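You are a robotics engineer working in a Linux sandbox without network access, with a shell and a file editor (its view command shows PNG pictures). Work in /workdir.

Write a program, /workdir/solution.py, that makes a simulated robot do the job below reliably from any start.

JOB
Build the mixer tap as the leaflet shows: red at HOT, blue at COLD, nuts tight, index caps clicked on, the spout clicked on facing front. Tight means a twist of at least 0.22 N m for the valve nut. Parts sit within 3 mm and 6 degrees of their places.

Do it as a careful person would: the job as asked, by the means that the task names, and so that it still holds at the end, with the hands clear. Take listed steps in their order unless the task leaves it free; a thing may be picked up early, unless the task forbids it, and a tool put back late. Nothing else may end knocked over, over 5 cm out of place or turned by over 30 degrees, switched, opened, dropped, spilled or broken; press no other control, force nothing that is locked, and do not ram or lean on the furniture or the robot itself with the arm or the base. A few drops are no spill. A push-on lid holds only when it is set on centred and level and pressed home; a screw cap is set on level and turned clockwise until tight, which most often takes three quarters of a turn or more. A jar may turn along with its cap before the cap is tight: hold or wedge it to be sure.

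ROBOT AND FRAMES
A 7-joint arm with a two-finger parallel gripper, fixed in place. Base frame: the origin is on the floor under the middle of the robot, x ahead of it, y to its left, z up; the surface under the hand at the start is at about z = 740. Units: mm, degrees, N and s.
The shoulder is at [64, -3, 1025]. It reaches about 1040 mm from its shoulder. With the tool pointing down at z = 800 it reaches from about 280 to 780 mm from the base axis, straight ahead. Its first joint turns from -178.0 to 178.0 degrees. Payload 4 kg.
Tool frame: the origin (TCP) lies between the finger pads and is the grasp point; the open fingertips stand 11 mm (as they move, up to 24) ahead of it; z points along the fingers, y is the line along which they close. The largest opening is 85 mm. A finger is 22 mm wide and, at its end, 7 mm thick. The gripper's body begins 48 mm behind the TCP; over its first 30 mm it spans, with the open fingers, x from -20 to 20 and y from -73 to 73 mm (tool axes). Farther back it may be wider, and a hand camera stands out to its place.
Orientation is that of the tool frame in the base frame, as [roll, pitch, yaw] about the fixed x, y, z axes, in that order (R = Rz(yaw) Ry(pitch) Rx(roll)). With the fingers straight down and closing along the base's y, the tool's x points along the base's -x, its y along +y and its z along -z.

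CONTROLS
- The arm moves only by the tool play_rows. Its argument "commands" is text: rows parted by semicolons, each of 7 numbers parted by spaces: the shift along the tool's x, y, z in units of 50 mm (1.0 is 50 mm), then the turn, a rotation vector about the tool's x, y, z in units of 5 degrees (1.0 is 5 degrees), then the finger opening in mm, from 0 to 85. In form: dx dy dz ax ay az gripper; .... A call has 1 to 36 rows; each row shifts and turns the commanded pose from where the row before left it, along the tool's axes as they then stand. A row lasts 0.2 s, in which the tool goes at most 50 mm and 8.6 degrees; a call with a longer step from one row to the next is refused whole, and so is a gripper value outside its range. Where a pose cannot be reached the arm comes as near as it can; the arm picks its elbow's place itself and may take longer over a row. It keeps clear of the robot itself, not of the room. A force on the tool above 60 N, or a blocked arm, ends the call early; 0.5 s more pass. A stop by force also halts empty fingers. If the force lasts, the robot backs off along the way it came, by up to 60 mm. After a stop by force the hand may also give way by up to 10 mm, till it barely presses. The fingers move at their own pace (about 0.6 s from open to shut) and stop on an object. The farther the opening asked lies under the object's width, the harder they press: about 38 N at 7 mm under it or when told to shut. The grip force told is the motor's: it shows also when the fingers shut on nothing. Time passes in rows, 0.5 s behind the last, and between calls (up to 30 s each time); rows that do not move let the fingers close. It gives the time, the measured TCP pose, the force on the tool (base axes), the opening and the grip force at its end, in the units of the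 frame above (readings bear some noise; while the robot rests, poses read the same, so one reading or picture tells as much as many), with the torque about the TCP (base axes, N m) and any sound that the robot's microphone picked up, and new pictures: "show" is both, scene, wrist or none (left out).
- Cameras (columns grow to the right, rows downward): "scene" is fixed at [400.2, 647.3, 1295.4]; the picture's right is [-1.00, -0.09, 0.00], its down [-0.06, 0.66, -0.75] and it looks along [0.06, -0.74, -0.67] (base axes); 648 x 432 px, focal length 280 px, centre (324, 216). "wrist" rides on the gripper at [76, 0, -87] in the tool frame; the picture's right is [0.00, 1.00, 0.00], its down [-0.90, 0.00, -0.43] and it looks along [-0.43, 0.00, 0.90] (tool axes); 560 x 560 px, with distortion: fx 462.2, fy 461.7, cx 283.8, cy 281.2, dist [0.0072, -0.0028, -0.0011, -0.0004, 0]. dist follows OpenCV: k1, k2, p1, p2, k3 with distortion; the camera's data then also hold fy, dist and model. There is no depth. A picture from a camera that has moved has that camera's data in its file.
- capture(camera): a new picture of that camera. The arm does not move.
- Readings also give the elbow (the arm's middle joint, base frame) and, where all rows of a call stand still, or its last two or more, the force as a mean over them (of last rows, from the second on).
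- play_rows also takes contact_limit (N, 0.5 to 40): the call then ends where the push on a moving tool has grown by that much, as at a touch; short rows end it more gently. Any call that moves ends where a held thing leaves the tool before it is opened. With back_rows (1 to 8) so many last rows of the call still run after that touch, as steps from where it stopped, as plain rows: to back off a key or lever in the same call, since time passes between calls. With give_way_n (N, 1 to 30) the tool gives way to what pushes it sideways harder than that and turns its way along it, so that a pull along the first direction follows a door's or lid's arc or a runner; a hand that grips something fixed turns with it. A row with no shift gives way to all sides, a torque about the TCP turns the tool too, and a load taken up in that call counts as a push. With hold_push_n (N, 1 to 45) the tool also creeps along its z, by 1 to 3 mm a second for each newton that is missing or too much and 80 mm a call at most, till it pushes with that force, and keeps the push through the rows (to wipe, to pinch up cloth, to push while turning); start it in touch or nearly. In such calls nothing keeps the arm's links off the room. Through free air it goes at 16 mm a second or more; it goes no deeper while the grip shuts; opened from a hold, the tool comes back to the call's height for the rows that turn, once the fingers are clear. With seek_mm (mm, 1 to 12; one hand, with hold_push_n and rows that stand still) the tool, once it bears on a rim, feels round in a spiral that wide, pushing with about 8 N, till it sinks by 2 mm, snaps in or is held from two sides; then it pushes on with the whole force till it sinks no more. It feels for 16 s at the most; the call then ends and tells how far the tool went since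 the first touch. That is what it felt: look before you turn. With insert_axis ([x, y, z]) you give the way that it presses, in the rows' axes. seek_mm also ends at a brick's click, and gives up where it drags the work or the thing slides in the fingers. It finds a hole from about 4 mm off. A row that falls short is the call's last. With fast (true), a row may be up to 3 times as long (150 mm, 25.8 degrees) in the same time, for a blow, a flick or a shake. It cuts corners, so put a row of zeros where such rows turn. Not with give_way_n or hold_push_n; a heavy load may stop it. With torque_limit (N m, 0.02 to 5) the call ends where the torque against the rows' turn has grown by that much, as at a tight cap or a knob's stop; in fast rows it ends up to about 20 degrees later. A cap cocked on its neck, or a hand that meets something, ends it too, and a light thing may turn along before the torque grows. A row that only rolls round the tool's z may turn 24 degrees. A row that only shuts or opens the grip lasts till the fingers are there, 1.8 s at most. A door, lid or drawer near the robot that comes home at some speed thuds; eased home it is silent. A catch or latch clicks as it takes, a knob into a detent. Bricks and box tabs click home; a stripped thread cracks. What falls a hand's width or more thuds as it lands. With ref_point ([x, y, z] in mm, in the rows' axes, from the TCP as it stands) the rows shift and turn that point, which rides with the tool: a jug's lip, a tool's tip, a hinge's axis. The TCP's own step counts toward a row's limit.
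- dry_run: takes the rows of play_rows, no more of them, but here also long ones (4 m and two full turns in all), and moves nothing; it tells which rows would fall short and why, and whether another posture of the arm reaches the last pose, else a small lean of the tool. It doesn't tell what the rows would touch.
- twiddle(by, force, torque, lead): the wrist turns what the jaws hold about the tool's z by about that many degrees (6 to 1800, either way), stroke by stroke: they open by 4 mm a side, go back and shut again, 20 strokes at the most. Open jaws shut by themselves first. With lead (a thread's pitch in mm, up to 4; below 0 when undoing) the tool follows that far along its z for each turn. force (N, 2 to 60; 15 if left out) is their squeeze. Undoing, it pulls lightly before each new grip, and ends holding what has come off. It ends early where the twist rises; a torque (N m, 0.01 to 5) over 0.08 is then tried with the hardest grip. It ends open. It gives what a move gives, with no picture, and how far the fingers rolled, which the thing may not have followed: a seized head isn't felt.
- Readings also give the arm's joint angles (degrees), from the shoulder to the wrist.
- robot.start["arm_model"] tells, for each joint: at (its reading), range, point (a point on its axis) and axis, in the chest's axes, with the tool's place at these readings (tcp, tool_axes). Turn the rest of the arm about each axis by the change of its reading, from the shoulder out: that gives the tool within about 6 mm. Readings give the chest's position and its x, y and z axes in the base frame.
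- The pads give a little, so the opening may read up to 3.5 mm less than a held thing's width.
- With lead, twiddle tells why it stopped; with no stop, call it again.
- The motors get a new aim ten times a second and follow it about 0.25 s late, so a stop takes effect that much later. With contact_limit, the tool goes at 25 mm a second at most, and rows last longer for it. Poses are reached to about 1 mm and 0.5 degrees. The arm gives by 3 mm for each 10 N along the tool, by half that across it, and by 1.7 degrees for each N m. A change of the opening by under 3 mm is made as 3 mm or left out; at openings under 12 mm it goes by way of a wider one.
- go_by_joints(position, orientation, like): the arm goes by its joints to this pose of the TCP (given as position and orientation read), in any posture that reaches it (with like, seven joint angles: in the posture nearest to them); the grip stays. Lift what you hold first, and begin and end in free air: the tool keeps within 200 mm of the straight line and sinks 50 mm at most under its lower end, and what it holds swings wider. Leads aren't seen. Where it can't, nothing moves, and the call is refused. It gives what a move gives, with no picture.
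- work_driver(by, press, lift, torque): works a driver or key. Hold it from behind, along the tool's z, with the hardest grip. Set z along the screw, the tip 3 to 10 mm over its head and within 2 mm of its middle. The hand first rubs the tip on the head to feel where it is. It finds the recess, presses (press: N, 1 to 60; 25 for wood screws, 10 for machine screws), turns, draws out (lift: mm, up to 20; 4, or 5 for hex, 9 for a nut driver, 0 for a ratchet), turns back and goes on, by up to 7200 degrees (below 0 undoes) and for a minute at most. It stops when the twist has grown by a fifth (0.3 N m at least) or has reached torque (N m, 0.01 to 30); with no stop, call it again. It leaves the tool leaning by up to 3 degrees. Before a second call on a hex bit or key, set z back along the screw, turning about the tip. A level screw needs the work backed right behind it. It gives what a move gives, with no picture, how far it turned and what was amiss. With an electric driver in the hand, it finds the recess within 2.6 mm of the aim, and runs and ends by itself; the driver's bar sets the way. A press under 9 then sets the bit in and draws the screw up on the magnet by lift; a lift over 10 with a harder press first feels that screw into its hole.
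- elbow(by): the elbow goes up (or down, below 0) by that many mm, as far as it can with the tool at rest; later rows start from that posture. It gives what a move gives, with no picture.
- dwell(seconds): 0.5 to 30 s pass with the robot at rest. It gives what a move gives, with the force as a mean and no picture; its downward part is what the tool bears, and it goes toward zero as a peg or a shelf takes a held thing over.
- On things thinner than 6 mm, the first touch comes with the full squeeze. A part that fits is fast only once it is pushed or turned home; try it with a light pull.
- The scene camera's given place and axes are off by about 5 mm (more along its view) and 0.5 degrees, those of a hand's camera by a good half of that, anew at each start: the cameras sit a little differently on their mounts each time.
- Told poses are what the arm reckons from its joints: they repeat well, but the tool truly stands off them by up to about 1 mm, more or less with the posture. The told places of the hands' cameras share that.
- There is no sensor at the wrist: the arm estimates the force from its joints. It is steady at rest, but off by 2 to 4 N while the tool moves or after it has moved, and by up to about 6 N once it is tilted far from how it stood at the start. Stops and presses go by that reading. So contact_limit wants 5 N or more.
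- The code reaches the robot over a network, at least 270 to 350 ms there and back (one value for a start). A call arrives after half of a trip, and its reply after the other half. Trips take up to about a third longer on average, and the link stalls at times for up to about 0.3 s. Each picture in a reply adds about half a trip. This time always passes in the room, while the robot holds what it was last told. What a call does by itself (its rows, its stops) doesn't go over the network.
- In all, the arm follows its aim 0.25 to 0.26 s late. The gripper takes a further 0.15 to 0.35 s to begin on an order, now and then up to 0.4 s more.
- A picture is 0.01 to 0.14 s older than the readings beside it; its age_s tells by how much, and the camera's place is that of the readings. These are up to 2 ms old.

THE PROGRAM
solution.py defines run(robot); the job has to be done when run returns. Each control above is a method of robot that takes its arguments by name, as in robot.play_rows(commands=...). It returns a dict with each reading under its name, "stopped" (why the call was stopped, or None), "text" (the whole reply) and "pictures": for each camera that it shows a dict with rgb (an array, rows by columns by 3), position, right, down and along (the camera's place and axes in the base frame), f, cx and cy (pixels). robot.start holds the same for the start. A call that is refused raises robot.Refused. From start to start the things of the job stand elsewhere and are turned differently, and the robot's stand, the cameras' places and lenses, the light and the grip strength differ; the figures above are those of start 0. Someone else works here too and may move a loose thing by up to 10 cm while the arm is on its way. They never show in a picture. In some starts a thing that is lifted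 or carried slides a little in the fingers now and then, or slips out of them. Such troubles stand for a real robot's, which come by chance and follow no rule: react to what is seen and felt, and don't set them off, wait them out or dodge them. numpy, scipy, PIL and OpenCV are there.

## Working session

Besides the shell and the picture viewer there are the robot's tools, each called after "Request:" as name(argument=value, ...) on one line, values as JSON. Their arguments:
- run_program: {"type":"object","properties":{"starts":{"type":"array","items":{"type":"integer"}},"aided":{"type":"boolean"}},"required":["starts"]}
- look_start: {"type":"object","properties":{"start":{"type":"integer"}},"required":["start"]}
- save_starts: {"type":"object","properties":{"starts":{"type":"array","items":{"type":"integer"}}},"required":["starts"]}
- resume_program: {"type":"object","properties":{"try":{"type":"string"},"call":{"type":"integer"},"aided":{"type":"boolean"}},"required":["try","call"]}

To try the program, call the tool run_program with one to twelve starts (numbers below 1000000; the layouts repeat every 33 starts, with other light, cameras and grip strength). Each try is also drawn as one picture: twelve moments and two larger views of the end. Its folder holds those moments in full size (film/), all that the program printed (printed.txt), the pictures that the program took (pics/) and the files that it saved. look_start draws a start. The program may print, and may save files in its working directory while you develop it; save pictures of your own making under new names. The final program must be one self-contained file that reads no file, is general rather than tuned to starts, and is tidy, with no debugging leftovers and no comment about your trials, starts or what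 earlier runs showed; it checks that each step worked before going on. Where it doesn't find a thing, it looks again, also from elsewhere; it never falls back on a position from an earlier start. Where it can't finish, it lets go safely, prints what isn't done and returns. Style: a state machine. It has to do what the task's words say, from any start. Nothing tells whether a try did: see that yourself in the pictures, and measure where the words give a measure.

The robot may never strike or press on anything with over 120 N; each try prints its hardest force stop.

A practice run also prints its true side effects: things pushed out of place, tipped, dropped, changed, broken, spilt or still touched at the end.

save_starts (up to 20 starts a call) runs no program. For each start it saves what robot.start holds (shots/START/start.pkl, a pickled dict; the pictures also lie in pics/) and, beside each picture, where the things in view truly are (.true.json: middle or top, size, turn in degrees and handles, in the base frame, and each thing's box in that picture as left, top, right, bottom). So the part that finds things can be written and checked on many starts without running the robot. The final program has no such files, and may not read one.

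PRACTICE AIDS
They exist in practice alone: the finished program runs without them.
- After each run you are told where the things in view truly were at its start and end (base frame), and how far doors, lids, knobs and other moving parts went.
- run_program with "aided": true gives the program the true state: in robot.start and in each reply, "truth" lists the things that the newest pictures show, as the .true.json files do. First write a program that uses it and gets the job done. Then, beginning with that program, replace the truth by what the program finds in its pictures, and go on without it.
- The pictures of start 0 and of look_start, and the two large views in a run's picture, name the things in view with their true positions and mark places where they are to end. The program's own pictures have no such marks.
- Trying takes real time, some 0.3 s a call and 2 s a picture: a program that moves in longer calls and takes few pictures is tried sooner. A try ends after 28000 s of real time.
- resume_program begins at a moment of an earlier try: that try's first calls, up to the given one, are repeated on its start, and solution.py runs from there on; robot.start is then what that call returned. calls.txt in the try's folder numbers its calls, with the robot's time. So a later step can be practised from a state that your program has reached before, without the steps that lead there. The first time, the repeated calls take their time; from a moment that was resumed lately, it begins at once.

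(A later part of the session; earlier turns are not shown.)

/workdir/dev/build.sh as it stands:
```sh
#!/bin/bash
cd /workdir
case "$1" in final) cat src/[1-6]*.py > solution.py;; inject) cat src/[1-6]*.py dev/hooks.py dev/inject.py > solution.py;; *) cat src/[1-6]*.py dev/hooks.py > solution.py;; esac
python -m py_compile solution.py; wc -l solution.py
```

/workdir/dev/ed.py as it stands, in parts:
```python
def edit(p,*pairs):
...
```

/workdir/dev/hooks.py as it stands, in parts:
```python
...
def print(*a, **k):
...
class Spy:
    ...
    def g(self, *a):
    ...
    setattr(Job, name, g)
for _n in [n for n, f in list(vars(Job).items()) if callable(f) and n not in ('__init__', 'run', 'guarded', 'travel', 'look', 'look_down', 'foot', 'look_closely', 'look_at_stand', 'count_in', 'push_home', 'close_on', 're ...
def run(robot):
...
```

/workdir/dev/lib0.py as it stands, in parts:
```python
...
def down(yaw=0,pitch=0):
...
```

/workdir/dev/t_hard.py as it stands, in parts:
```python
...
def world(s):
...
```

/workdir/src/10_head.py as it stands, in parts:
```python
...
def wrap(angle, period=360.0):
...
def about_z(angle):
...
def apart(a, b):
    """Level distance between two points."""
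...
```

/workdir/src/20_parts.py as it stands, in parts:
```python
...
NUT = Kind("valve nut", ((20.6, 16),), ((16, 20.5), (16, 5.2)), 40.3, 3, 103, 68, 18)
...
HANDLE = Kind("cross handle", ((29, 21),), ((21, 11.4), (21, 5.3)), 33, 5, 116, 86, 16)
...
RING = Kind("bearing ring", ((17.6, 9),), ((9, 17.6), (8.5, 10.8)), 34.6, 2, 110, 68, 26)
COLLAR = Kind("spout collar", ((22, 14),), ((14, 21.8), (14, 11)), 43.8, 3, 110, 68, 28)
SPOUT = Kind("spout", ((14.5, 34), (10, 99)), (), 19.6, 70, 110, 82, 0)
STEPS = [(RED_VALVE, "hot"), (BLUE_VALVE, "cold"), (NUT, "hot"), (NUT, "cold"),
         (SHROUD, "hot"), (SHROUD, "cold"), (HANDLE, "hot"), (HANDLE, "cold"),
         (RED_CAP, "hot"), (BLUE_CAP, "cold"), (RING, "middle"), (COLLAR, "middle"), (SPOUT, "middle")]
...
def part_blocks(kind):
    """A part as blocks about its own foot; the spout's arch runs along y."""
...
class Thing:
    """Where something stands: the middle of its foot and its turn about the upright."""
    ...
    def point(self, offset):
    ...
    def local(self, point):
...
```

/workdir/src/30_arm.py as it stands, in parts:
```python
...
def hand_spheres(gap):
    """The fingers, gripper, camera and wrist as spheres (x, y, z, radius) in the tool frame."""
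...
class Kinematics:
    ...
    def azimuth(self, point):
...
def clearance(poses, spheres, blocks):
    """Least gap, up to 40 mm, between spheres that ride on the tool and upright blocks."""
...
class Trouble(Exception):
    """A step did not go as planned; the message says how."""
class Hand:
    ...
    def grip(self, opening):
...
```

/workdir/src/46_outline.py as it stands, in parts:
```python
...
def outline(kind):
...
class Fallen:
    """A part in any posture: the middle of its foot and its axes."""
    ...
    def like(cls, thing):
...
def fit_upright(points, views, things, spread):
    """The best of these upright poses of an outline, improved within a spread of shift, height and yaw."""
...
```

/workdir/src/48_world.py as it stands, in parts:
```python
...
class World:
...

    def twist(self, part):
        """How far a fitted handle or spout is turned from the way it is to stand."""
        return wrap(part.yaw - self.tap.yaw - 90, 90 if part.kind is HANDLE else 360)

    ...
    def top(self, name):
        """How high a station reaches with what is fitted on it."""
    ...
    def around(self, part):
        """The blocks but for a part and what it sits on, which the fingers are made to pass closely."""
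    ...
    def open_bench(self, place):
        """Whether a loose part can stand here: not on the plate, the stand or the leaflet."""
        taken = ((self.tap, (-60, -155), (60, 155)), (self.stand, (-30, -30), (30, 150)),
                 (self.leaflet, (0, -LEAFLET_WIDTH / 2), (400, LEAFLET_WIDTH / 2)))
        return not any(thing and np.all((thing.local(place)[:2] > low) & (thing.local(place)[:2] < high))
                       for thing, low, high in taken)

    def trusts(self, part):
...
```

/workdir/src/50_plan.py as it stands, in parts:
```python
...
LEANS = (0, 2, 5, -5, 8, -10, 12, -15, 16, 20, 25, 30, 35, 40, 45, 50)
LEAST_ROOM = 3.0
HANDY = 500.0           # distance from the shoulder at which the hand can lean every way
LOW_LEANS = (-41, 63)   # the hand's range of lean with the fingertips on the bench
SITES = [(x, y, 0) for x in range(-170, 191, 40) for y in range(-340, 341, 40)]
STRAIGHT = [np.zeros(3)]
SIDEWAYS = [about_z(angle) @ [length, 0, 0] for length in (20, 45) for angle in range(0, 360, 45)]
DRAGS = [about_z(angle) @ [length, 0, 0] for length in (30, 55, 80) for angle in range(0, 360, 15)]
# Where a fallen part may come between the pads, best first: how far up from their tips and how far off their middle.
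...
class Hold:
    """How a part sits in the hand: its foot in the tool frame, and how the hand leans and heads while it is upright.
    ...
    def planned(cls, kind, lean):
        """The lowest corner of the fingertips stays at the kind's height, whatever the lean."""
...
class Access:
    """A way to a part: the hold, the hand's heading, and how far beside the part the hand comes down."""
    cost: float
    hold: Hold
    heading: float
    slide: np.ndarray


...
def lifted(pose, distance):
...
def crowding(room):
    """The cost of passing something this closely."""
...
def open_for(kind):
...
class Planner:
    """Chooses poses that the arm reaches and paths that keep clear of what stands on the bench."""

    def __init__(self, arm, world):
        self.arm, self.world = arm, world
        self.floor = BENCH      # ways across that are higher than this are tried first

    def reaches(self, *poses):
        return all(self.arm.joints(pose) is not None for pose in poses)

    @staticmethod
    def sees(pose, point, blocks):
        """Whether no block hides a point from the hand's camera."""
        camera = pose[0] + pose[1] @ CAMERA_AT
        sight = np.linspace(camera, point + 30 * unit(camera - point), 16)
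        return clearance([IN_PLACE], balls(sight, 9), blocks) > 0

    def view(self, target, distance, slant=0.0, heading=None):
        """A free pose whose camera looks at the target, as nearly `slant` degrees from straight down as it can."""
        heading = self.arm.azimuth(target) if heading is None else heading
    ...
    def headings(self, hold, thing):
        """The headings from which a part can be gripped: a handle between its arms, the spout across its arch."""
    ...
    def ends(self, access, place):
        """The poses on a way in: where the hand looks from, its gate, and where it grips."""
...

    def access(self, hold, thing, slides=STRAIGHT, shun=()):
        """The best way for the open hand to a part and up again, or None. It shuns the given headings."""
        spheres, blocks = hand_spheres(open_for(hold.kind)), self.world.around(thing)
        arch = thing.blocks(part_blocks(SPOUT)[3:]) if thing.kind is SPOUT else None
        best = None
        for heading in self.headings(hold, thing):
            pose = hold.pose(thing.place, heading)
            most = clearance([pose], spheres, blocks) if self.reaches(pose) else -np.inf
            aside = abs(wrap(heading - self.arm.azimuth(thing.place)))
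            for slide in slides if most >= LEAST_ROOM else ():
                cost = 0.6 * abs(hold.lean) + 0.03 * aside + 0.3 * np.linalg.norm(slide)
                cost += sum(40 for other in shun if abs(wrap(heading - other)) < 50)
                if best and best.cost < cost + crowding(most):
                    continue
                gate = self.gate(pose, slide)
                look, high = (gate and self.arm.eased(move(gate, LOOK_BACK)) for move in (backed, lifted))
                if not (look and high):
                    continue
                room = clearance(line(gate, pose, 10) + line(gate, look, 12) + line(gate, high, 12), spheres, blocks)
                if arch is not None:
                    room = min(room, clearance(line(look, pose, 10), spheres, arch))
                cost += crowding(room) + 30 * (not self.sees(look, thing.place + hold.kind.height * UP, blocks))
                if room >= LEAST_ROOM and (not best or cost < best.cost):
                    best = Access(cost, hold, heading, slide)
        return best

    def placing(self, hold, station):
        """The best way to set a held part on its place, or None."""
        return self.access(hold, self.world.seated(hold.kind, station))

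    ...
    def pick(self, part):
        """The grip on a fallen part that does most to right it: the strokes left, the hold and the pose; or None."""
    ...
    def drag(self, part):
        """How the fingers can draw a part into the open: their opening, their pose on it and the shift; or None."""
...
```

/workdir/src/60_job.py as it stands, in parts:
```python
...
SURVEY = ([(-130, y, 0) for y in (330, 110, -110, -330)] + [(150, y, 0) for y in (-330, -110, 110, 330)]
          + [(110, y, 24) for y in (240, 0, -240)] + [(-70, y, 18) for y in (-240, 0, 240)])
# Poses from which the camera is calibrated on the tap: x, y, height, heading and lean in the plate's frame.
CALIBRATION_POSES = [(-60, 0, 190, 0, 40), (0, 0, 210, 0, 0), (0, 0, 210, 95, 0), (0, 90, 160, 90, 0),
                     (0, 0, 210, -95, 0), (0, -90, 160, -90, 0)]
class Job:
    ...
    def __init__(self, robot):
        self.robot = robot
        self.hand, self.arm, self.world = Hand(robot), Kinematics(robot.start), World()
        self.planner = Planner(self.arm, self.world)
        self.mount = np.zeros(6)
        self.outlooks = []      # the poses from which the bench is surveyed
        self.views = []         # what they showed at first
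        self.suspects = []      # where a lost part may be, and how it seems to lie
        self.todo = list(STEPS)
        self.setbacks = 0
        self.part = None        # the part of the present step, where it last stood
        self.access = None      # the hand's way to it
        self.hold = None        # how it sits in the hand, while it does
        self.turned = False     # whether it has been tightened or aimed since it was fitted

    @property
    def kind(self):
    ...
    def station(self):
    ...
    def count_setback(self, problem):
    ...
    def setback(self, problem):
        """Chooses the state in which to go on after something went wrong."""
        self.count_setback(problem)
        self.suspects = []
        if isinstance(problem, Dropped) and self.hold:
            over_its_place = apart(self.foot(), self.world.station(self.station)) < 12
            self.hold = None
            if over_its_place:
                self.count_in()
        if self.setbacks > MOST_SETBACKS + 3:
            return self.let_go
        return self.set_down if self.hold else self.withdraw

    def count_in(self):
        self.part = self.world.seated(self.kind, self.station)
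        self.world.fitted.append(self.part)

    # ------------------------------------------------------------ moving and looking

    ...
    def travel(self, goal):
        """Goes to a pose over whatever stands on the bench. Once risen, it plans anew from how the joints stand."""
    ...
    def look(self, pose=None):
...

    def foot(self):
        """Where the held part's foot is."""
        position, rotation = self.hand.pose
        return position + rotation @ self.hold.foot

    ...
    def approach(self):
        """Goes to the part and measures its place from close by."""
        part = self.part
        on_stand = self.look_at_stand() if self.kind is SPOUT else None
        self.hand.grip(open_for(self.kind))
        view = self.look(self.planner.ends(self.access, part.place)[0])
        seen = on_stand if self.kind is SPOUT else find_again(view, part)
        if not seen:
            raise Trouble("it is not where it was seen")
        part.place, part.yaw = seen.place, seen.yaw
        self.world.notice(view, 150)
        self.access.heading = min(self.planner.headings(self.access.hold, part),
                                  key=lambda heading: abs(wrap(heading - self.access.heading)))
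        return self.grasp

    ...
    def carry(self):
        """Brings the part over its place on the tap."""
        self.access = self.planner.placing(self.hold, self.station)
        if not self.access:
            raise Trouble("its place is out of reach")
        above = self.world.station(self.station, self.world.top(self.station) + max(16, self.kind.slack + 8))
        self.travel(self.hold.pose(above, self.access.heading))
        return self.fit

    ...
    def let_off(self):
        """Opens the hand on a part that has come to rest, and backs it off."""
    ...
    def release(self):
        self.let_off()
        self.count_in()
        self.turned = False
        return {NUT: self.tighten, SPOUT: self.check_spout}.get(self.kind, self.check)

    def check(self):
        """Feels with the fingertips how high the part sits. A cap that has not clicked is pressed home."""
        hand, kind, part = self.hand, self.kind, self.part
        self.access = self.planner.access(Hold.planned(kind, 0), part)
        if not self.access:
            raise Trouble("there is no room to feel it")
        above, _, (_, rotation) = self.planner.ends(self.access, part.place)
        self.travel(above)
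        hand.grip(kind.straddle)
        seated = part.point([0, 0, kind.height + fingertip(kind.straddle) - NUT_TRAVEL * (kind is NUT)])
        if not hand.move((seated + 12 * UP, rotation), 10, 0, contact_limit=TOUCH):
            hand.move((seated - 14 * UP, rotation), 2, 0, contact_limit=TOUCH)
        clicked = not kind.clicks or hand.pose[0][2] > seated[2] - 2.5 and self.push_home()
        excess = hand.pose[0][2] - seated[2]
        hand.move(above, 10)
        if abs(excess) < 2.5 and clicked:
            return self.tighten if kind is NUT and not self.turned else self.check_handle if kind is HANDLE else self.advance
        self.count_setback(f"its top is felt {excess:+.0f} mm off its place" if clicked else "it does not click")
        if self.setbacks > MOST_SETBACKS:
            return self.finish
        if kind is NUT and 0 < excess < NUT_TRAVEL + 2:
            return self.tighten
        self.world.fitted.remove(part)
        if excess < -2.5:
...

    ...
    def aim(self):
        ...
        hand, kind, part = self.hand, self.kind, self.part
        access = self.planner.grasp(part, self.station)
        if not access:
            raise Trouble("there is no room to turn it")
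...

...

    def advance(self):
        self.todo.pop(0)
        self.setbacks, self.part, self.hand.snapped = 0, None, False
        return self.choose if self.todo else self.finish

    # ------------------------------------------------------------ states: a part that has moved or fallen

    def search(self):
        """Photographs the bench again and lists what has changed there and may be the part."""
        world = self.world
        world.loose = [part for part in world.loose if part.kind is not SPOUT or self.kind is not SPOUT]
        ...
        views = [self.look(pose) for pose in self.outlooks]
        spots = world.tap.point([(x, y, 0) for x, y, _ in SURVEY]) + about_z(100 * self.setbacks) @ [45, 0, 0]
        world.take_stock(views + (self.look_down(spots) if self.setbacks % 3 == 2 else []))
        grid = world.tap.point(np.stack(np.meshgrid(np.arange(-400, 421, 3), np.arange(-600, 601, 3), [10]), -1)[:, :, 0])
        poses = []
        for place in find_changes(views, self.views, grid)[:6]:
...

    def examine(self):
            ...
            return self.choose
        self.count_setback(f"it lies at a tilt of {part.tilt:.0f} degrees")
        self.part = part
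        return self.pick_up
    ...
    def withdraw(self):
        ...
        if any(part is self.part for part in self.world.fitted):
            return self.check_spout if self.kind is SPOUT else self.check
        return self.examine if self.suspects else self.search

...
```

```bash
cd /workdir && export OMP_NUM_THREADS=1 OPENBLAS_NUM_THREADS=1 && grep -n "shun" src/*.py; cat > /tmp/e.py <<'E'
exec(open('/workdir/dev/ed.py').read())
edit('src/50_plan.py',
('''STRAIGHT = [np.zeros(3)]
SIDEWAYS = [about_z(angle) @ [length, 0, 0] for length in (20, 45) for angle in range(0, 360, 45)]
''','''SLIDES = (-20, 20, -45, 45)
'''),
('''LEAST_ROOM = 3.0
''','''HANDLE_LEAN = 16        # at more than this the pads ride up on a handle's arms
LEAST_ROOM = 3.0
'''),
('''and how far beside the part the hand comes down."""''','''and how far before or behind the part it comes down."""'''),
(('''    def access(self''','''                if best and best.cost < cost + crowding(most):'''),'''    def access(self, hold, thing, slides=(0,), rise=0.0):
        """The best way for the open hand to a part and up again, or None. It can rise so far without leaning."""
        spheres, blocks = hand_spheres(open_for(hold.kind)), self.world.around(thing)
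        arch = thing.blocks(part_blocks(SPOUT)[3:]) if thing.kind is SPOUT else None
        best = None
        for heading in self.headings(hold, thing):
            pose = hold.pose(thing.place, heading)
            most = clearance([pose], spheres, blocks) if self.reaches(pose, lifted(pose, rise)) else -np.inf
            aside = abs(wrap(heading - self.arm.azimuth(thing.place)))
            for length in slides if most >= LEAST_ROOM else ():
                slide, cost = about_z(heading) @ [length, 0, 0], 0.6 * abs(hold.lean) + 0.03 * aside + 0.3 * abs(length)
'''),
(('''    def placing(self''','''    @staticmethod
    def grips('''),'''    def hover(self, kind, station):
        """Where a part's foot is before it is lowered onto its place."""
        return self.world.station(station, self.world.top(station) + max(16, kind.slack + 8))

    def placing(self, hold, station):
        """The best way to set a held part on its place, or None."""
        seated = self.world.seated(hold.kind, station)
        return self.access(hold, seated, rise=self.hover(hold.kind, station)[2] - seated.place[2])

    def grasp(self, part, station=None):
        """The best grasp on a part, from which it can also be fitted at the station if one is given; or None.

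        Where something overhangs the part, the hand comes down before or behind it and slides in.
        """
        best = None
        for slides in ((0,), SLIDES):
            for lean in (lean for lean in LEANS if part.kind is not HANDLE or lean <= HANDLE_LEAN):
                if best and best.cost < 0.6 * abs(lean) + 17 + 20 * (slides is SLIDES):
                    break
                taking = self.access(Hold.planned(part.kind, lean), part, slides)
                if (taking and (not best or taking.cost < best.cost)
                        and (not station or self.placing(taking.hold, station))):
                    best = taking
        return best

'''))
edit('src/60_job.py',
('''        above = self.world.station(self.station, self.world.top(self.station) + max(16, self.kind.slack + 8))
        self.travel(self.hold.pose(above, self.access.heading))
''','''        self.travel(self.hold.pose(self.planner.hover(self.kind, self.station), self.access.heading))
'''),
('''          + [(110, y, 24) for y in (240, 0, -240)] + [(-70, y, 18) for y in (-240, 0, 240)])
''','''          + [(110, y, 24) for y in (240, 0, -240)] + [(-70, y, 18) for y in (-240, 0, 240)]
          + [(x, y, 10) for y in (600, -600) for x in (-160, 60)])
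'''),
('''        self.turned = False     # whether it has been tightened or aimed since it was fitted
''','''        self.turned = False     # whether it has been tightened or aimed since it was fitted
        self.next_check = None  # the state that checks it, once it is on the tap
'''),
('''        self.world.fitted.append(self.part)
''','''        self.world.fitted.append(self.part)
        self.turned, self.next_check = False, self.check_spout if self.kind is SPOUT else self.check
'''),
('''        self.count_in()
        self.turned = False
        return {NUT: self.tighten, SPOUT: self.check_spout}.get(self.kind, self.check)
''','''        self.count_in()
        return self.tighten if self.kind is NUT else self.next_check
'''),
('''        if abs(excess) < 2.5 and clicked:
            return self.tighten if kind is NUT and not self.turned else self.check_handle if kind is HANDLE else self.advance
''','''        if abs(excess) < 2.5 and clicked:
            if kind is NUT and not self.turned:
                return self.tighten
            return self.check_handle if kind is HANDLE else self.advance
'''),
('''        part = self.part
        self.hand.grip(open_for(HANDLE))
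        part.yaw = fit_upright(outline(HANDLE), [self.look()], [Thing(part.place, yaw) for yaw in range(0, 90, 2)],
                               (0.5, 0.3, 1.5)).yaw
''','''        part, self.next_check = self.part, self.check_handle
        self.hand.grip(open_for(HANDLE))
        view = self.look(self.reach_for(part)[0])
        part.yaw = fit_upright(outline(HANDLE), [view], [Thing(part.place, yaw) for yaw in range(0, 90, 2)],
                               (0.5, 0.3, 1.5)).yaw
'''),
('''        self.access = self.planner.access(Hold.planned(kind, 0), part)
        if not self.access:
            raise Trouble("there is no room to feel it")
        above, _, (_, rotation) = self.planner.ends(self.access, part.place)
''','''        above, _, (_, rotation) = self.reach_for(part)
'''),
('''    def foot(self):
''','''    def reach_for(self, part):
        """Chooses the upright hand's way to a part on the tap, and returns the poses on it."""
        self.access = self.planner.access(Hold.planned(part.kind, 0), part)
        if not self.access:
            raise Trouble("there is no room for the hand above it")
        return self.planner.ends(self.access, part.place)

    def foot(self):
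'''),
('''        access = self.planner.grasp(part, self.station)
        if not access:''','''        access = self.planner.grasp(part)
        if not access:'''),
('''        self.let_off()
        return self.check_spout if kind is SPOUT else self.check
''','''        self.let_off()
        return self.next_check
'''),
('''    def advance(self):
        self.todo.pop(0)
        self.setbacks, self.part, self.hand.snapped = 0, None, False
        return self.choose if self.todo else self.finish
''','''    def advance(self):
        """Goes on to the next step. After the last, the handles are looked at again, as they turn at a touch."""
        if self.todo.pop(0)[0] is SPOUT:
            self.todo = [step for step in STEPS if step[0] is HANDLE]
        self.setbacks, self.turned, self.hand.snapped = 0, False, False
        if not self.todo:
            return self.finish
        self.part = self.world.fitted_at(self.kind, self.station)
        return self.check_handle if self.part else self.choose
'''),
('''            return self.check_spout if self.kind is SPOUT else self.check
        return self.examine if''','''            return self.next_check
        return self.examine if'''),
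('''        spots = world.tap.point([(x, y, 0) for x, y, _ in SURVEY]) + about_z(100 * self.setbacks) @ [45, 0, 0]
''','''        spots = world.tap.point([(x, y, 0) for x, y, _ in SURVEY[:8]]) + about_z(100 * self.setbacks) @ [45, 0, 0]
'''),
('''        grid = world.tap.point(np.stack(np.meshgrid(np.arange(-400, 421, 3), np.arange(-600, 601, 3), [10]), -1)[:, :, 0])
''','''        grid = world.tap.point([[(x, y, 10) for x in range(-400, 421, 3)] for y in range(-860, 861, 3)])
'''),
('''        self.count_setback(f"it lies at a tilt of {part.tilt:.0f} degrees")
''','''        self.count_setback(f"it cannot be fitted from where it lies, at a tilt of {part.tilt:.0f} degrees")
'''))
edit('src/48_world.py',
('''    def twist(self, part):''','''    def fitted_at(self, kind, name):
        return next((part for part in self.fitted if part.kind is kind and apart(part.place, self.station(name)) < 6),
                    None)

    def twist(self, part):'''),
('''        """Whether a loose part can stand here: not on the plate, the stand or the leaflet."""
''','''        """Whether one of the tap's parts can stand here: near the plate, but not on it, the stand or the leaflet."""
'''),
('''        return not any(thing and np.all((thing.local(place)[:2] > low) & (thing.local(place)[:2] < high))
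                       for thing, low, high in taken)
''','''        return abs(self.tap.local(place)[1]) < 680 and not any(
            thing and np.all((thing.local(place)[:2] > low) & (thing.local(place)[:2] < high))
            for thing, low, high in taken)
'''))
E
python /tmp/e.py; sed -i "s/'retreat', 'let_off')/'retreat', 'let_off', 'reach_for')/" dev/hooks.py; dev/build.sh; cat > dev/t_all.py <<'E'
# which parts of each layout have a direct grasp, and what happens to the others
import sys; sys.path.insert(0,'/workdir/dev')
from t_hard import *
for s in range(33,66):
    d,arm,w=world(s); P=Planner(arm,w); out=[]
    for p in w.loose:
        st='middle' if p.kind in (RING,COLLAR,SPOUT) else 'hot'
        a=P.grasp(p,st)
        if not a:
            f=Fallen.like(p); w.loose=[q for q in w.loose if q is not p]; g=P.pick(f); dr=None if g else P.drag(f); w.loose=w.loose+[p]
            out.append((p.kind.name,p.place[:2].round().tolist(),'PICK lean %d foot %s'%(g[1].lean,g[1].foot.round()) if g else 'DRAG' if dr else 'NONE'))
        elif a.slide.any() or abs(a.hold.lean)>25 and p.kind is not SPOUT: out.append((p.kind.name,a.hold.lean,a.slide.round().tolist(),round(a.cost)))
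    print(s-33,out,flush=True)
E
time python dev/t_all.py
```

```text
src/50_plan.py:140:    def access(self, hold, thing, slides=STRAIGHT, shun=()):
src/50_plan.py:141:        """The best way for the open hand to a part and up again, or None. It shuns the given headings."""
src/50_plan.py:151:                cost += sum(40 for other in shun if abs(wrap(heading - other)) < 50)
2053 solution.py
0 []
1 []
2 []
3 []
4 [('bearing ring', 30, [0.0, 0.0, 0.0], 32)]
5 []
6 []
7 []
8 [('bearing ring', 35, [0.0, 0.0, 0.0], 47)]
9 []
10 []
11 [('valve shroud', 2, [42.0, 16.0, 0.0], 48)]
12 []
13 [('cross handle', [688.0, -535.0], 'PICK lean 24 foot [-4. -0. 26.]'), ('spout collar', 40, [0.0, 0.0, 0.0], 36)]
14 []
15 [('spout collar', 30, [0.0, 0.0, 0.0], 30)]
16 []
17 []
18 []
19 []
20 []
21 []
22 []
23 []
24 []
25 [('spout collar', 30, [0.0, 0.0, 0.0], 44)]
26 []
27 [('cross handle', [907.0, -246.0], 'PICK lean 39 foot [-7.  0. 24.]')]
28 []
29 []
30 []
31 []
32 [('red valve', 30, [0.0, 0.0, 0.0], 42)]
real	0m39.143s
user	0m38.584s
sys	0m0.261s
```

```bash
cd /workdir && dev/build.sh inject
```

```text
2081 solution.py
```

Request:
run_program(starts=[126,128,129,145,143,157], aided=true)

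```text
start 126: the program ran to its end; ended at 2365 s after 937 calls; force stops 0; side effects: none; picture: runs/032_start126/film.png
truly, at the start (base frame, mm): red valve middle [627.0, 337.0, 771.0], turned 14.0 degrees; valve shroud middle [391.0, 115.0, 753.0], turned -54.0 degrees; cross handle middle [485.0, 95.0, 750.0], turned -154.0 degrees; blue valve middle [470.0, -298.0, 771.0], turned -65.0 degrees; valve shroud middle [843.0, 26.0, 753.0], turned -51.0 degrees; cross handle middle [907.0, -246.0, 750.0], turned -52.0 degrees; bearing ring middle [696.0, 84.0, 744.0], turned 85.0 degrees; spout collar middle [491.0, -166.0, 747.0], turned -137.0 degrees; valve nut middle [516.0, 202.0, 748.0], turned -113.0 degrees; red index cap middle [608.0, 234.0, 747.0], turned 145.0 degrees; valve nut middle [632.0, -207.0, 748.0], turned -99.0 degrees; blue index cap middle [666.0, -282.0, 747.0], turned -72.0 degrees; swan neck spout middle [725.0, -46.0, 838.0], turned 180.0 degrees
truly, at the end (base frame, mm): valve shroud middle [600.0, 109.0, 813.0], turned -44.0 degrees; cross handle middle [600.0, 109.0, 836.0], turned -90.0 degrees; valve shroud middle [600.0, -72.0, 813.0], turned -57.0 degrees; cross handle middle [600.0, -71.0, 836.0], turned -90.0 degrees; spout collar middle [600.0, 19.0, 815.0], turned -170.0 degrees; red index cap middle [600.0, 110.0, 855.0], turned 123.0 degrees; blue index cap middle [600.0, -71.0, 855.0], turned -54.0 degrees; swan neck spout middle [541.0, 20.0, 908.0], turned -90.0 degrees
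calls 934 sim 2364.5 real 1202 0 calls 934 sim 2364.5 real 1202

start 128: the program ran to its end; ended at 4091 s after 1617 calls; force stops 0; side effects: none; picture: runs/032_start128/film.png
truly, at the start (base frame, mm): red valve middle [505.0, -19.0, 771.0], turned -130.0 degrees; valve shroud middle [652.0, 356.0, 753.0], turned -85.0 degrees; cross handle middle [420.0, 109.0, 750.0], turned -164.0 degrees; blue valve middle [792.0, -189.0, 771.0], turned 72.0 degrees; valve shroud middle [708.0, -158.0, 753.0], turned -47.0 degrees; cross handle middle [743.0, -264.0, 750.0], turned -99.0 degrees; bearing ring middle [673.0, 447.0, 744.0], turned -94.0 degrees; spout collar middle [518.0, -264.0, 747.0], turned 97.0 degrees; valve nut middle [500.0, 294.0, 748.0], turned -91.0 degrees; red index cap middle [636.0, 279.0, 747.0], turned -50.0 degrees; valve nut middle [606.0, -166.0, 748.0], turned -92.0 degrees; blue index cap middle [504.0, -105.0, 747.0], turned -119.0 degrees; swan neck spout middle [725.0, 4.0, 838.0], turned 180.0 degrees
truly, at the end (base frame, mm): valve shroud middle [600.0, -21.0, 813.0], turned -153.0 degrees; cross handle middle [600.0, 159.0, 836.0], turned -90.0 degrees; valve shroud middle [599.0, 159.0, 813.0], turned -4.0 degrees; cross handle middle [599.0, -21.0, 836.0], turned -90.0 degrees; spout collar middle [600.0, 69.0, 815.0], turned 67.0 degrees; red index cap middle [599.0, 160.0, 855.0], turned -117.0 degrees; blue index cap middle [600.0, -20.0, 855.0], turned -114.0 degrees; swan neck spout middle [541.0, 70.0, 908.0], turned -90.0 degrees
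calls 1612 sim 4090.8 real 2114 0 calls 1612 sim 4090.8 real 2114

start 129: the program ran to its end; ended at 3199 s after 1239 calls; force stops 0; side effects: none; picture: runs/032_start129/film.png
truly, at the start (base frame, mm): red valve middle [504.0, 438.0, 771.0], turned -90.0 degrees; valve shroud middle [471.0, 120.0, 753.0], turned -134.0 degrees; cross handle middle [642.0, 361.0, 750.0], turned 162.0 degrees; blue valve middle [880.0, -55.0, 771.0], turned -172.0 degrees; valve shroud middle [488.0, -44.0, 753.0], turned 42.0 degrees; cross handle middle [363.0, -47.0, 750.0], turned -112.0 degrees; bearing ring middle [713.0, 193.0, 744.0], turned -163.0 degrees; spout collar middle [672.0, -310.0, 747.0], turned 10.0 degrees; valve nut middle [481.0, 202.0, 748.0], turned 131.0 degrees; red index cap middle [548.0, 358.0, 747.0], turned -73.0 degrees; valve nut middle [716.0, -136.0, 748.0], turned -54.0 degrees; blue index cap middle [485.0, -180.0, 747.0], turned -117.0 degrees; swan neck spout middle [725.0, 4.0, 838.0], turned 180.0 degrees
truly, at the end (base frame, mm): valve shroud middle [600.0, 159.0, 813.0], turned -121.0 degrees; cross handle middle [600.0, -21.0, 836.0], turned -180.0 degrees; valve shroud middle [599.0, -21.0, 813.0], turned 13.0 degrees; cross handle middle [601.0, 159.0, 836.0], turned -91.0 degrees; spout collar middle [600.0, 70.0, 815.0], turned 161.0 degrees; red index cap middle [600.0, 160.0, 855.0], turned -93.0 degrees; blue index cap middle [600.0, -21.0, 855.0], turned -114.0 degrees; swan neck spout middle [541.0, 70.0, 908.0], turned -90.0 degrees
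calls 1235 sim 3199.3 real 1579 0 calls 1235 sim 3199.3 real 1579

start 145: the program ran to its end; ended at 3908 s after 1491 calls; force stops 0; side effects: none; picture: runs/032_start145/film.png
truly, at the start (base frame, mm): red valve middle [697.0, -103.0, 771.0], turned -102.0 degrees; valve shroud middle [497.0, -24.0, 753.0], turned 23.0 degrees; cross handle middle [761.0, 54.0, 750.0], turned 4.0 degrees; blue valve middle [435.0, -377.0, 771.0], turned 129.0 degrees; valve shroud middle [452.0, -236.0, 753.0], turned -63.0 degrees; cross handle middle [688.0, -535.0, 750.0], turned -164.0 degrees; bearing ring middle [769.0, 150.0, 744.0], turned 6.0 degrees; spout collar middle [786.0, -572.0, 747.0], turned -68.0 degrees; valve nut middle [622.0, -14.0, 748.0], turned -126.0 degrees; red index cap middle [662.0, 71.0, 747.0], turned -65.0 degrees; valve nut middle [519.0, -463.0, 748.0], turned 20.0 degrees; blue index cap middle [619.0, -436.0, 747.0], turned 37.0 degrees; swan neck spout middle [725.0, -296.0, 838.0], turned 180.0 degrees
truly, at the end (base frame, mm): valve shroud middle [599.0, -139.0, 813.0], turned -2.0 degrees; cross handle middle [600.0, -140.0, 836.0], turned 0.0 degrees; valve shroud middle [599.0, -320.0, 813.0], turned 97.0 degrees; cross handle middle [599.0, -320.0, 836.0], turned -176.0 degrees; spout collar middle [600.0, -230.0, 815.0], turned -27.0 degrees; red index cap middle [600.0, -140.0, 855.0], turned -86.0 degrees; blue index cap middle [600.0, -320.0, 855.0], turned 44.0 degrees; swan neck spout middle [910.0, -574.0, 752.0], turned -85.0 degrees
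Not done: spout (middle) 1 calls 1487 sim 3908.1 real 2034

start 143: the program ran to its end; ended at 1637 s after 654 calls; force stops 0; side effects: none; picture: runs/032_start143/film.png
truly, at the start (base frame, mm): red valve middle [683.0, 216.0, 771.0], turned -24.0 degrees; valve shroud middle [718.0, 394.0, 753.0], turned -2.0 degrees; cross handle middle [397.0, 43.0, 750.0], turned 159.0 degrees; blue valve middle [447.0, 116.0, 771.0], turned -157.0 degrees; valve shroud middle [789.0, 14.0, 753.0], turned -122.0 degrees; cross handle middle [494.0, -104.0, 750.0], turned 116.0 degrees; bearing ring middle [601.0, 434.0, 744.0], turned 79.0 degrees; spout collar middle [677.0, -271.0, 747.0], turned -59.0 degrees; valve nut middle [646.0, 281.0, 748.0], turned -104.0 degrees; red index cap middle [524.0, 337.0, 747.0], turned -85.0 degrees; valve nut middle [608.0, -153.0, 748.0], turned 159.0 degrees; blue index cap middle [563.0, -240.0, 747.0], turned 115.0 degrees; swan neck spout middle [725.0, 4.0, 838.0], turned -180.0 degrees
truly, at the end (base frame, mm): red valve middle [600.0, 161.0, 825.0], turned -74.0 degrees; valve shroud middle [718.0, 394.0, 753.0], turned -3.0 degrees; cross handle middle [397.0, 43.0, 750.0], turned 159.0 degrees; blue valve middle [600.0, -19.0, 825.0], turned 172.0 degrees; valve shroud middle [789.0, 14.0, 753.0], turned -122.0 degrees; cross handle middle [494.0, -104.0, 750.0], turned 116.0 degrees; bearing ring middle [601.0, 434.0, 744.0], turned 79.0 degrees; spout collar middle [677.0, -271.0, 747.0], turned -59.0 degrees; valve nut middle [646.0, 281.0, 748.0], turned -104.0 degrees; red index cap middle [524.0, 337.0, 747.0], turned -85.0 degrees; valve nut middle [592.0, -147.0, 761.0],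 turned -110.0 degrees; swan neck spout middle [725.0, 4.0, 838.0], turned -180.0 degrees
Not done: valve nut (hot) 11 calls 644 sim 1637.1 real 905

start 157: the program ran to its end; ended at 3353 s after 1308 calls; force stops 0; side effects: none; picture: runs/032_start157/film.png
truly, at the start (base frame, mm): red valve middle [669.0, 306.0, 771.0], turned -88.0 degrees; valve shroud middle [508.0, 326.0, 753.0], turned 118.0 degrees; cross handle middle [613.0, 372.0, 750.0], turned 73.0 degrees; blue valve middle [494.0, -197.0, 771.0], turned 0.0 degrees; valve shroud middle [796.0, -286.0, 753.0], turned 76.0 degrees; cross handle middle [589.0, -325.0, 750.0], turned 119.0 degrees; bearing ring middle [753.0, 84.0, 744.0], turned -113.0 degrees; spout collar middle [910.0, -93.0, 747.0], turned -61.0 degrees; valve nut middle [689.0, 222.0, 748.0], turned -103.0 degrees; red index cap middle [496.0, 197.0, 747.0], turned -125.0 degrees; valve nut middle [714.0, -206.0, 748.0], turned 9.0 degrees; blue index cap middle [524.0, -111.0, 747.0], turned 97.0 degrees; swan neck spout middle [775.0, -46.0, 838.0], turned 180.0 degrees
truly, at the end (base frame, mm): valve shroud middle [650.0, 109.0, 813.0], turned 150.0 degrees; cross handle middle [650.0, 110.0, 836.0], turned 90.0 degrees; valve shroud middle [650.0, -71.0, 813.0], turned 117.0 degrees; cross handle middle [649.0, -71.0, 836.0], turned 90.0 degrees; spout collar middle [651.0, 19.0, 815.0], turned -157.0 degrees; red index cap middle [650.0, 110.0, 855.0], turned -139.0 degrees; blue index cap middle [650.0, -71.0, 855.0], turned 103.0 degrees; swan neck spout middle [591.0, 20.0, 908.0], turned -90.0 degrees
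calls 1304 sim 3352.9 real 1652 0 calls 1304 sim 3352.9 real 1652
```

```bash
cd /workdir; for s in 126 128 129 145 143 157; do echo == $s; grep -hE "^(COUNT_SETBACK|Traceback)|seek_mm|out of reach, a" runs/032_start$s/log.txt | sed 's/COUNT_SETBACK //; s/it cannot be fitted from where it lies, at a//' | cut -c1-90 | uniq -c | awk '{$1=$1; printf "%s | ", $0}'; echo; done
```

```text
== 126
1 cross handle cold tilt of 0 degrees | 1 cross handle cold it was let go | 1 cross handle cold tilt of 180 degrees | 1 bearing ring middle it was let go | 1 bearing ring middle tilt of 0 degrees | 1 spout collar middle it was let go | 1 spout middle it was let go | 2 spout middle tilt of 92 degrees | 
== 128
1 valve nut hot it was let go | 1 valve nut hot tilt of 180 degrees | 1 valve nut hot tilt of 89 degrees | 1 valve nut hot it slipped out of the fingers | 1 valve shroud cold the fingers closed to 0 mm, not on it | 1 valve shroud cold it was let go | 1 red index cap hot it was let go | 1 red index cap hot tilt of 104 degrees | 1 red index cap hot tilt of 87 degrees | 1 red index cap hot tilt of 173 degrees | 1 red index cap hot tilt of 180 degrees | 1 red index cap hot tilt of 87 degrees | 1 bearing ring middle it was let go | 1 spout collar middle it slipped out of the fingers | 1 spout collar middle it was let go | 2 spout collar middle it is nowhere to be seen | 1 spout collar middle tilt of 90 degrees | 1 spout collar middle it slipped out of the fingers | 1 spout collar middle tilt of 180 degrees | 1 spout collar middle tilt of 91 degrees | 1 spout collar middle it slipped out of the fingers | 1 spout middle it was let go | 1 spout middle tilt of 92 degrees | 1 cross handle cold it stands +7 degrees askew | 
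== 129
1 blue valve cold it was let go | 1 blue valve cold tilt of 91 degrees | 1 blue valve cold tilt of 88 degrees | 1 blue valve cold tilt of 90 degrees | 1 valve shroud cold it was let go | 1 cross handle hot it was let go | 1 blue index cap cold it was let go | 3 blue index cap cold tilt of 180 degrees | 1 blue index cap cold tilt of 88 degrees | 1 bearing ring middle it was let go | 1 spout collar middle it was let go | 1 spout middle it was let go | 1 spout middle tilt of 108 degrees | 1 spout middle tilt of 92 degrees | 
== 145
1 red valve hot it was let go | 1 red valve hot tilt of 98 degrees | 1 red valve hot tilt of 90 degrees | 1 blue valve cold it was let go | 1 blue valve cold tilt of 90 degrees | 1 valve shroud hot it was let go | 1 valve shroud hot tilt of 180 degrees | 1 valve shroud hot tilt of 94 degrees | 1 valve shroud hot tilt of 180 degrees | 1 valve shroud hot tilt of 93 degrees | 1 valve shroud hot tilt of 88 degrees | 1 valve shroud hot tilt of 180 degrees | 1 valve shroud hot tilt of 86 degrees | 1 cross handle cold tilt of 0 degrees | 1 cross handle cold it was let go | 2 cross handle cold tilt of 180 degrees | 1 spout middle it was let go | 1 spout middle tilt of 92 degrees | 1 spout middle the fingers cannot get at it | 1 spout middle tilt of 92 degrees | 1 spout middle the fingers cannot get at it | 1 spout middle tilt of 92 degrees | 1 spout middle the fingers cannot get at it | 1 spout middle tilt of 92 degrees | 1 spout middle the fingers cannot get at it | 1 spout middle tilt of 92 degrees | 1 spout middle the fingers cannot get at it | 1 spout middle tilt of 92 degrees | 1 spout middle the fingers cannot get at it | 
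== 143
1 red valve hot it was let go | 1 red valve hot tilt of 98 degrees | 1 red valve hot tilt of 89 degrees | 1 valve nut hot it was let go | 1 valve nut hot tilt of 89 degrees | 1 valve nut hot tilt of 92 degrees | 1 #335 play t880 {'contact_limit': 14.0} aim [635.5, -160.2, 835.4] at [622.5, -156.4, 81 | 1 valve nut hot the hand was stopped on its way | 1 valve nut hot tilt of 92 degrees | 1 #392 play t1021 {'contact_limit': 14.0} aim [635.2, -160.2, 835.7] at [618.8, -155.3, 8 | 1 valve nut hot the hand was stopped on its way | 1 valve nut hot tilt of 92 degrees | 1 #449 play t1164 {'contact_limit': 14.0} aim [635.0, -160.0, 836.3] at [618.7, -155.4, 8 | 1 valve nut hot the hand was stopped on its way | 1 valve nut hot tilt of 92 degrees | 1 #526 play t1346 {'contact_limit': 14.0} aim [635.2, -159.6, 836.0] at [618.9, -155.1, 8 | 1 valve nut hot the hand was stopped on its way | 1 valve nut hot tilt of 92 degrees | 1 #582 play t1484 {'contact_limit': 14.0} aim [635.5, -159.8, 835.8] at [622.3, -156.1, 8 | 1 valve nut hot the hand was stopped on its way | 1 valve nut hot tilt of 92 degrees | 1 #641 play t1628 {'contact_limit': 14.0} aim [635.1, -160.0, 836.2] at [618.9, -155.3, 8 | 1 valve nut hot the hand was stopped on its way | 
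== 157
1 valve nut hot it was let go | 1 valve nut hot tilt of 91 degrees | 1 valve nut hot tilt of 92 degrees | 1 valve nut hot tilt of 180 degrees | 1 valve nut hot it slipped out of the fingers | 1 valve nut hot tilt of 180 degrees | 1 valve nut hot it slipped out of the fingers | 1 valve nut hot tilt of 180 degrees | 1 valve nut hot tilt of 92 degrees | 1 valve shroud hot it slipped out of the fingers | 1 valve shroud hot it was let go | 1 valve shroud hot tilt of 180 degrees | 1 valve shroud hot tilt of 86 degrees | 1 cross handle cold it was let go | 1 bearing ring middle it was let go | 1 spout middle it was let go | 1 spout middle tilt of 92 degrees | 1 spout middle tilt of 89 degrees | 
```

```bash
cd /workdir && n=$(grep -n "^INJECT valve nut" runs/032_start143/log.txt | head -1 | cut -d: -f1); tail -n +$n runs/032_start143/log.txt | grep -vE "capture|^   #.*(go_b|play).* g 8[45]" | cut -c1-230 | head -60
```

```text
INJECT valve nut [611.8, -56.2, 848.7]
SETBACK valve nut hot it was let go
      TRUE valve nut [681.0, -139.0, 761.0] yaw 150.0 tilt 90 [737.0, 784.0]
COUNT_SETBACK valve nut hot it was let go
WITHDRAW valve nut hot
   #250 play t645  aim [604.9, -62.2, 872.5] at [605.3, -62.4, 873.1] [-162.4, -9.7, -17.2] F [2.2, 1.8, -1.2] T [-0.3, 0.21, -0.09] g 54.4 q3 -2 
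   #251 play t648  aim [604.9, -62.2, 872.5] at [593.2, -74.8, 920.2] [-162.4, -9.7, -17.2] F [0.5, 1.2, -2.8] T [-0.21, -0.15, -0.07] g 54.4 q3 -1 
SEARCH valve nut hot
REFUSED go_by_joints it found no way there; nothing moved
EXAMINE valve nut hot
   suspects [([680.4, -139.3, 760.3], 91, 0.12), ([646.0, 280.5, 748.0], 0, 0.0)]
COUNT_SETBACK valve nut hot it cannot be fitted from where it lies, at a tilt of 89 degrees
PICK_UP valve nut hot
   fallen [679.8, -139.0, 760.6] axis [0.5, 0.87, 0.01] S 0.15
   #303 play t778  aim [633.7, -221.4, 878.7] at [633.9, -222.0, 878.9] [179.7, -52.4, 60.5] F [-0.6, 0.8, -0.9] T [-0.06, -0.13, 0.09] g 55.1 q3 -3 
   #304 play t779 {'contact_limit': 14.0} aim [633.7, -221.4, 878.7] at [633.9, -222.2, 885.5] [179.7, -52.4, 60.5] F [0.4, 1.2, -1.9] T [0.04, -0.15, 0.04] g 55.1 q3 -3 
   #305 go_b t792  aim [679.4, -139.9, 870.0] at [679.8, -139.5, 870.6] [179.8, 0.7, -119.9] F [1.9, -1.7, -1.4] T [0.02, 0.1, 0.0] g 55.1 q3 -1 
   #306 play t794 {'contact_limit': 14.0} aim [679.4, -139.9, 870.0] at [679.7, -140.1, 849.4] [179.8, 0.7, -119.9] F [1.2, -0.3, -0.2] T [-0.02, 0.2, 0.09] g 55.1 q3 -1 
   #307 play t796 {'contact_limit': 14.0} aim [679.4, -139.9, 848.9] at [679.5, -140.1, 811.6] [179.8, 0.7, -119.9] F [0.3, 0.2, 0.0] T [-0.2, -0.07, 0.0] g 55.1 q3 -0 
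   #308 play t799 {'contact_limit': 10.0} aim [679.6, -139.5, 811.4] at [679.6, -139.2, 774.5] [179.8, 0.7, -119.9] F [1.4, 1.0, 0.3] T [-0.16, 0.2, 0.02] g 55.1 q3 0 
   #309 play t801  aim [679.8, -139.2, 773.9] at [679.8, -139.3, 774.9] [179.8, 0.7, -119.9] F [0.4, 0.8, 3.3] T [-0.11, 0.12, 0.01] g 40.3 q3 0 
   #310 play t804  aim [679.8, -139.2, 773.9] at [679.8, -139.1, 818.6] [179.8, 0.7, -119.9] F [0.1, -0.8, -3.4] T [-0.01, -0.05, -0.16] g 40.3 q3 0 
SET_DOWN valve nut hot
   hold lean -90 [7.9, 0.0, 14.3] [-90]
   #311 play t806 {'contact_limit': 14.0} aim [679.8, -139.2, 818.9] at [680.1, -138.9, 854.4] [179.8, 0.7, -119.9] F [1.2, 0.3, -3.5] T [-0.09, 0.15, 0.01] g 40.3 q3 1 
   #312 go_b t813  aim [588.8, -150.5, 855.0] at [589.1, -150.3, 855.1] [-179.9, 0.0, -15.9] F [2.3, -0.4, -3.2] T [-0.02, 0.24, -0.11] g 40.3 q3 -0 
   #313 play t815 {'contact_limit': 14.0} aim [588.8, -150.5, 855.0] at [588.6, -150.4, 820.2] [180.0, 0.0, -15.9] F [1.4, 0.4, 0.9] T [-0.22, 0.12, 0.13] g 40.3 q3 0 
   #314 play t822 {'contact_limit': 10.0} aim [588.8, -150.5, 819.7] at [589.3, -150.7, 774.6] [180.0, 0.0, -15.9] F [-2.3, -0.8, 1.2] T [0.06, -0.36, 0.05] g 40.3 q3 0 stopped in row 27: TOUCH
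   #315 play t823  aim [588.8, -150.5, 774.6] at [589.4, -150.7, 774.6] [180.0, 0.0, -15.9] F [-2.2, -0.8, 1.2] T [0.07, -0.35, 0.06] g 40.3 q3 0 
WITHDRAW valve nut hot
   #316 play t824  aim [588.8, -150.5, 774.6] at [589.4, -150.7, 774.7] [180.0, 0.0, -15.9] F [-2.1, -0.8, 1.3] T [0.05, -0.37, 0.05] g 54.7 q3 0 
   #317 play t827  aim [588.8, -150.5, 774.6] at [589.1, -150.5, 824.4] [-179.9, 0.0, -15.9] F [-0.9, 1.1, -2.1] T [-0.33, -0.2, -0.11] g 54.7 q3 0 
EXAMINE valve nut hot
   suspects [([588.8, -150.5, 760.4], 90, 0.0)]
      TRUE valve nut [592.0, -147.0, 761.0] yaw -110.0 tilt 90 [740.0, 781.0]
COUNT_SETBACK valve nut hot it cannot be fitted from where it lies, at a tilt of 92 degrees
PICK_UP valve nut hot
   fallen [590.1, -147.3, 760.8] axis [0.96, -0.27, -0.04] S 0.14
   #332 play t868  aim [563.6, -242.6, 878.7] at [564.0, -242.7, 878.9] [-180.0, -52.3, 74.1] F [0.3, 0.3, 0.6] T [-0.13, 0.04, 0.26] g 54.7 q3 -2 
   #333 go_b t876  aim [635.5, -160.2, 870.0] at [635.2, -160.3, 870.4] [-179.6, 20.3, -15.8] F [0.6, -1.3, -2.0] T [0.13, 0.12, -0.14] g 54.7 q3 0 
   #334 play t878 {'contact_limit': 14.0} aim [635.5, -160.2, 870.0] at [635.7, -160.1, 835.4] [-180.0, 22.5, -15.9] F [-1.8, -1.1, -1.6] T [-0.02, -0.24, 0.04] g 54.7 q3 1 
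   #335 play t880 {'contact_limit': 14.0} aim [635.5, -160.2, 835.4] at [622.5, -156.4, 816.4] [-179.8, 27.8, -15.8] F [0.2, 1.1, 0.7] T [-0.21, -0.09, -0.04] g 54.7 q3 1 out of reach, approached as far as the arm can: row 3 (row 
SETBACK valve nut hot the hand was stopped on its way
COUNT_SETBACK valve nut hot the hand was stopped on its way
WITHDRAW valve nut hot
   #336 play t882  aim [622.5, -156.4, 816.4] at [622.7, -156.5, 816.5] [-179.8, 27.8, -15.8] F [0.2, 1.1, 0.6] T [-0.2, -0.09, -0.04] g 54.7 q3 1 
   #337 play t884  aim [622.5, -156.4, 816.4] at [645.5, -163.2, 860.7] [180.0, 20.3, -15.9] F [0.2, 0.2, -2.1] T [-0.05, 0.12, -0.06] g 54.7 q3 1 
SEARCH valve nut hot
REFUSED go_by_joints it found no way there; nothing moved
EXAMINE valve nut hot
   suspects [([590.6, -147.3, 761.2], 90, 0.16), ([645.7, 281.1, 748.0], 0, 0.0)]
COUNT_SETBACK valve nut hot it cannot be fitted from where it lies, at a tilt of 92 degrees
PICK_UP valve nut hot
   fallen [590.4, -147.2, 760.8] axis [0.96, -0.28, -0.03] S 0.14
   #389 play t1009  aim [563.0, -238.7, 879.5] at [563.1, -238.7, 879.1] [179.9, -52.5, 73.6] F [0.1, 0.4, -1.8] T [0.19, -0.05, 0.08] g 54.7 q3 -3 
   #390 go_b t1016  aim [635.2, -160.2, 870.0] at [635.0, -160.0, 869.7] [-179.7, 20.0, -16.0] F [0.4, -1.1, -1.2] T [0.14, 0.05, -0.1] g 54.7 q3 2 
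   #391 play t1019 {'contact_limit': 14.0} aim [635.2, -160.2, 870.0] at [635.6, -160.0, 835.0] [-179.6, 22.0, -16.1] F [-1.0, 0.6, 0.9] T [-0.13, -0.35, 0.01] g 54.7 q3 2 
   #392 play t1021 {'contact_limit': 14.0} aim [635.2, -160.2, 835.7] at [618.8, -155.3, 811.5] [179.9, 28.8, -16.2] F [-0.2, 0.8, 0.2] T [-0.09, -0.1, 0.06] g 54.7 q3 2 out of reach, approached as far as the arm can: row 4 (row 4
SETBACK valve nut hot the hand was stopped on its way
COUNT_SETBACK valve nut hot the hand was stopped on its way
```

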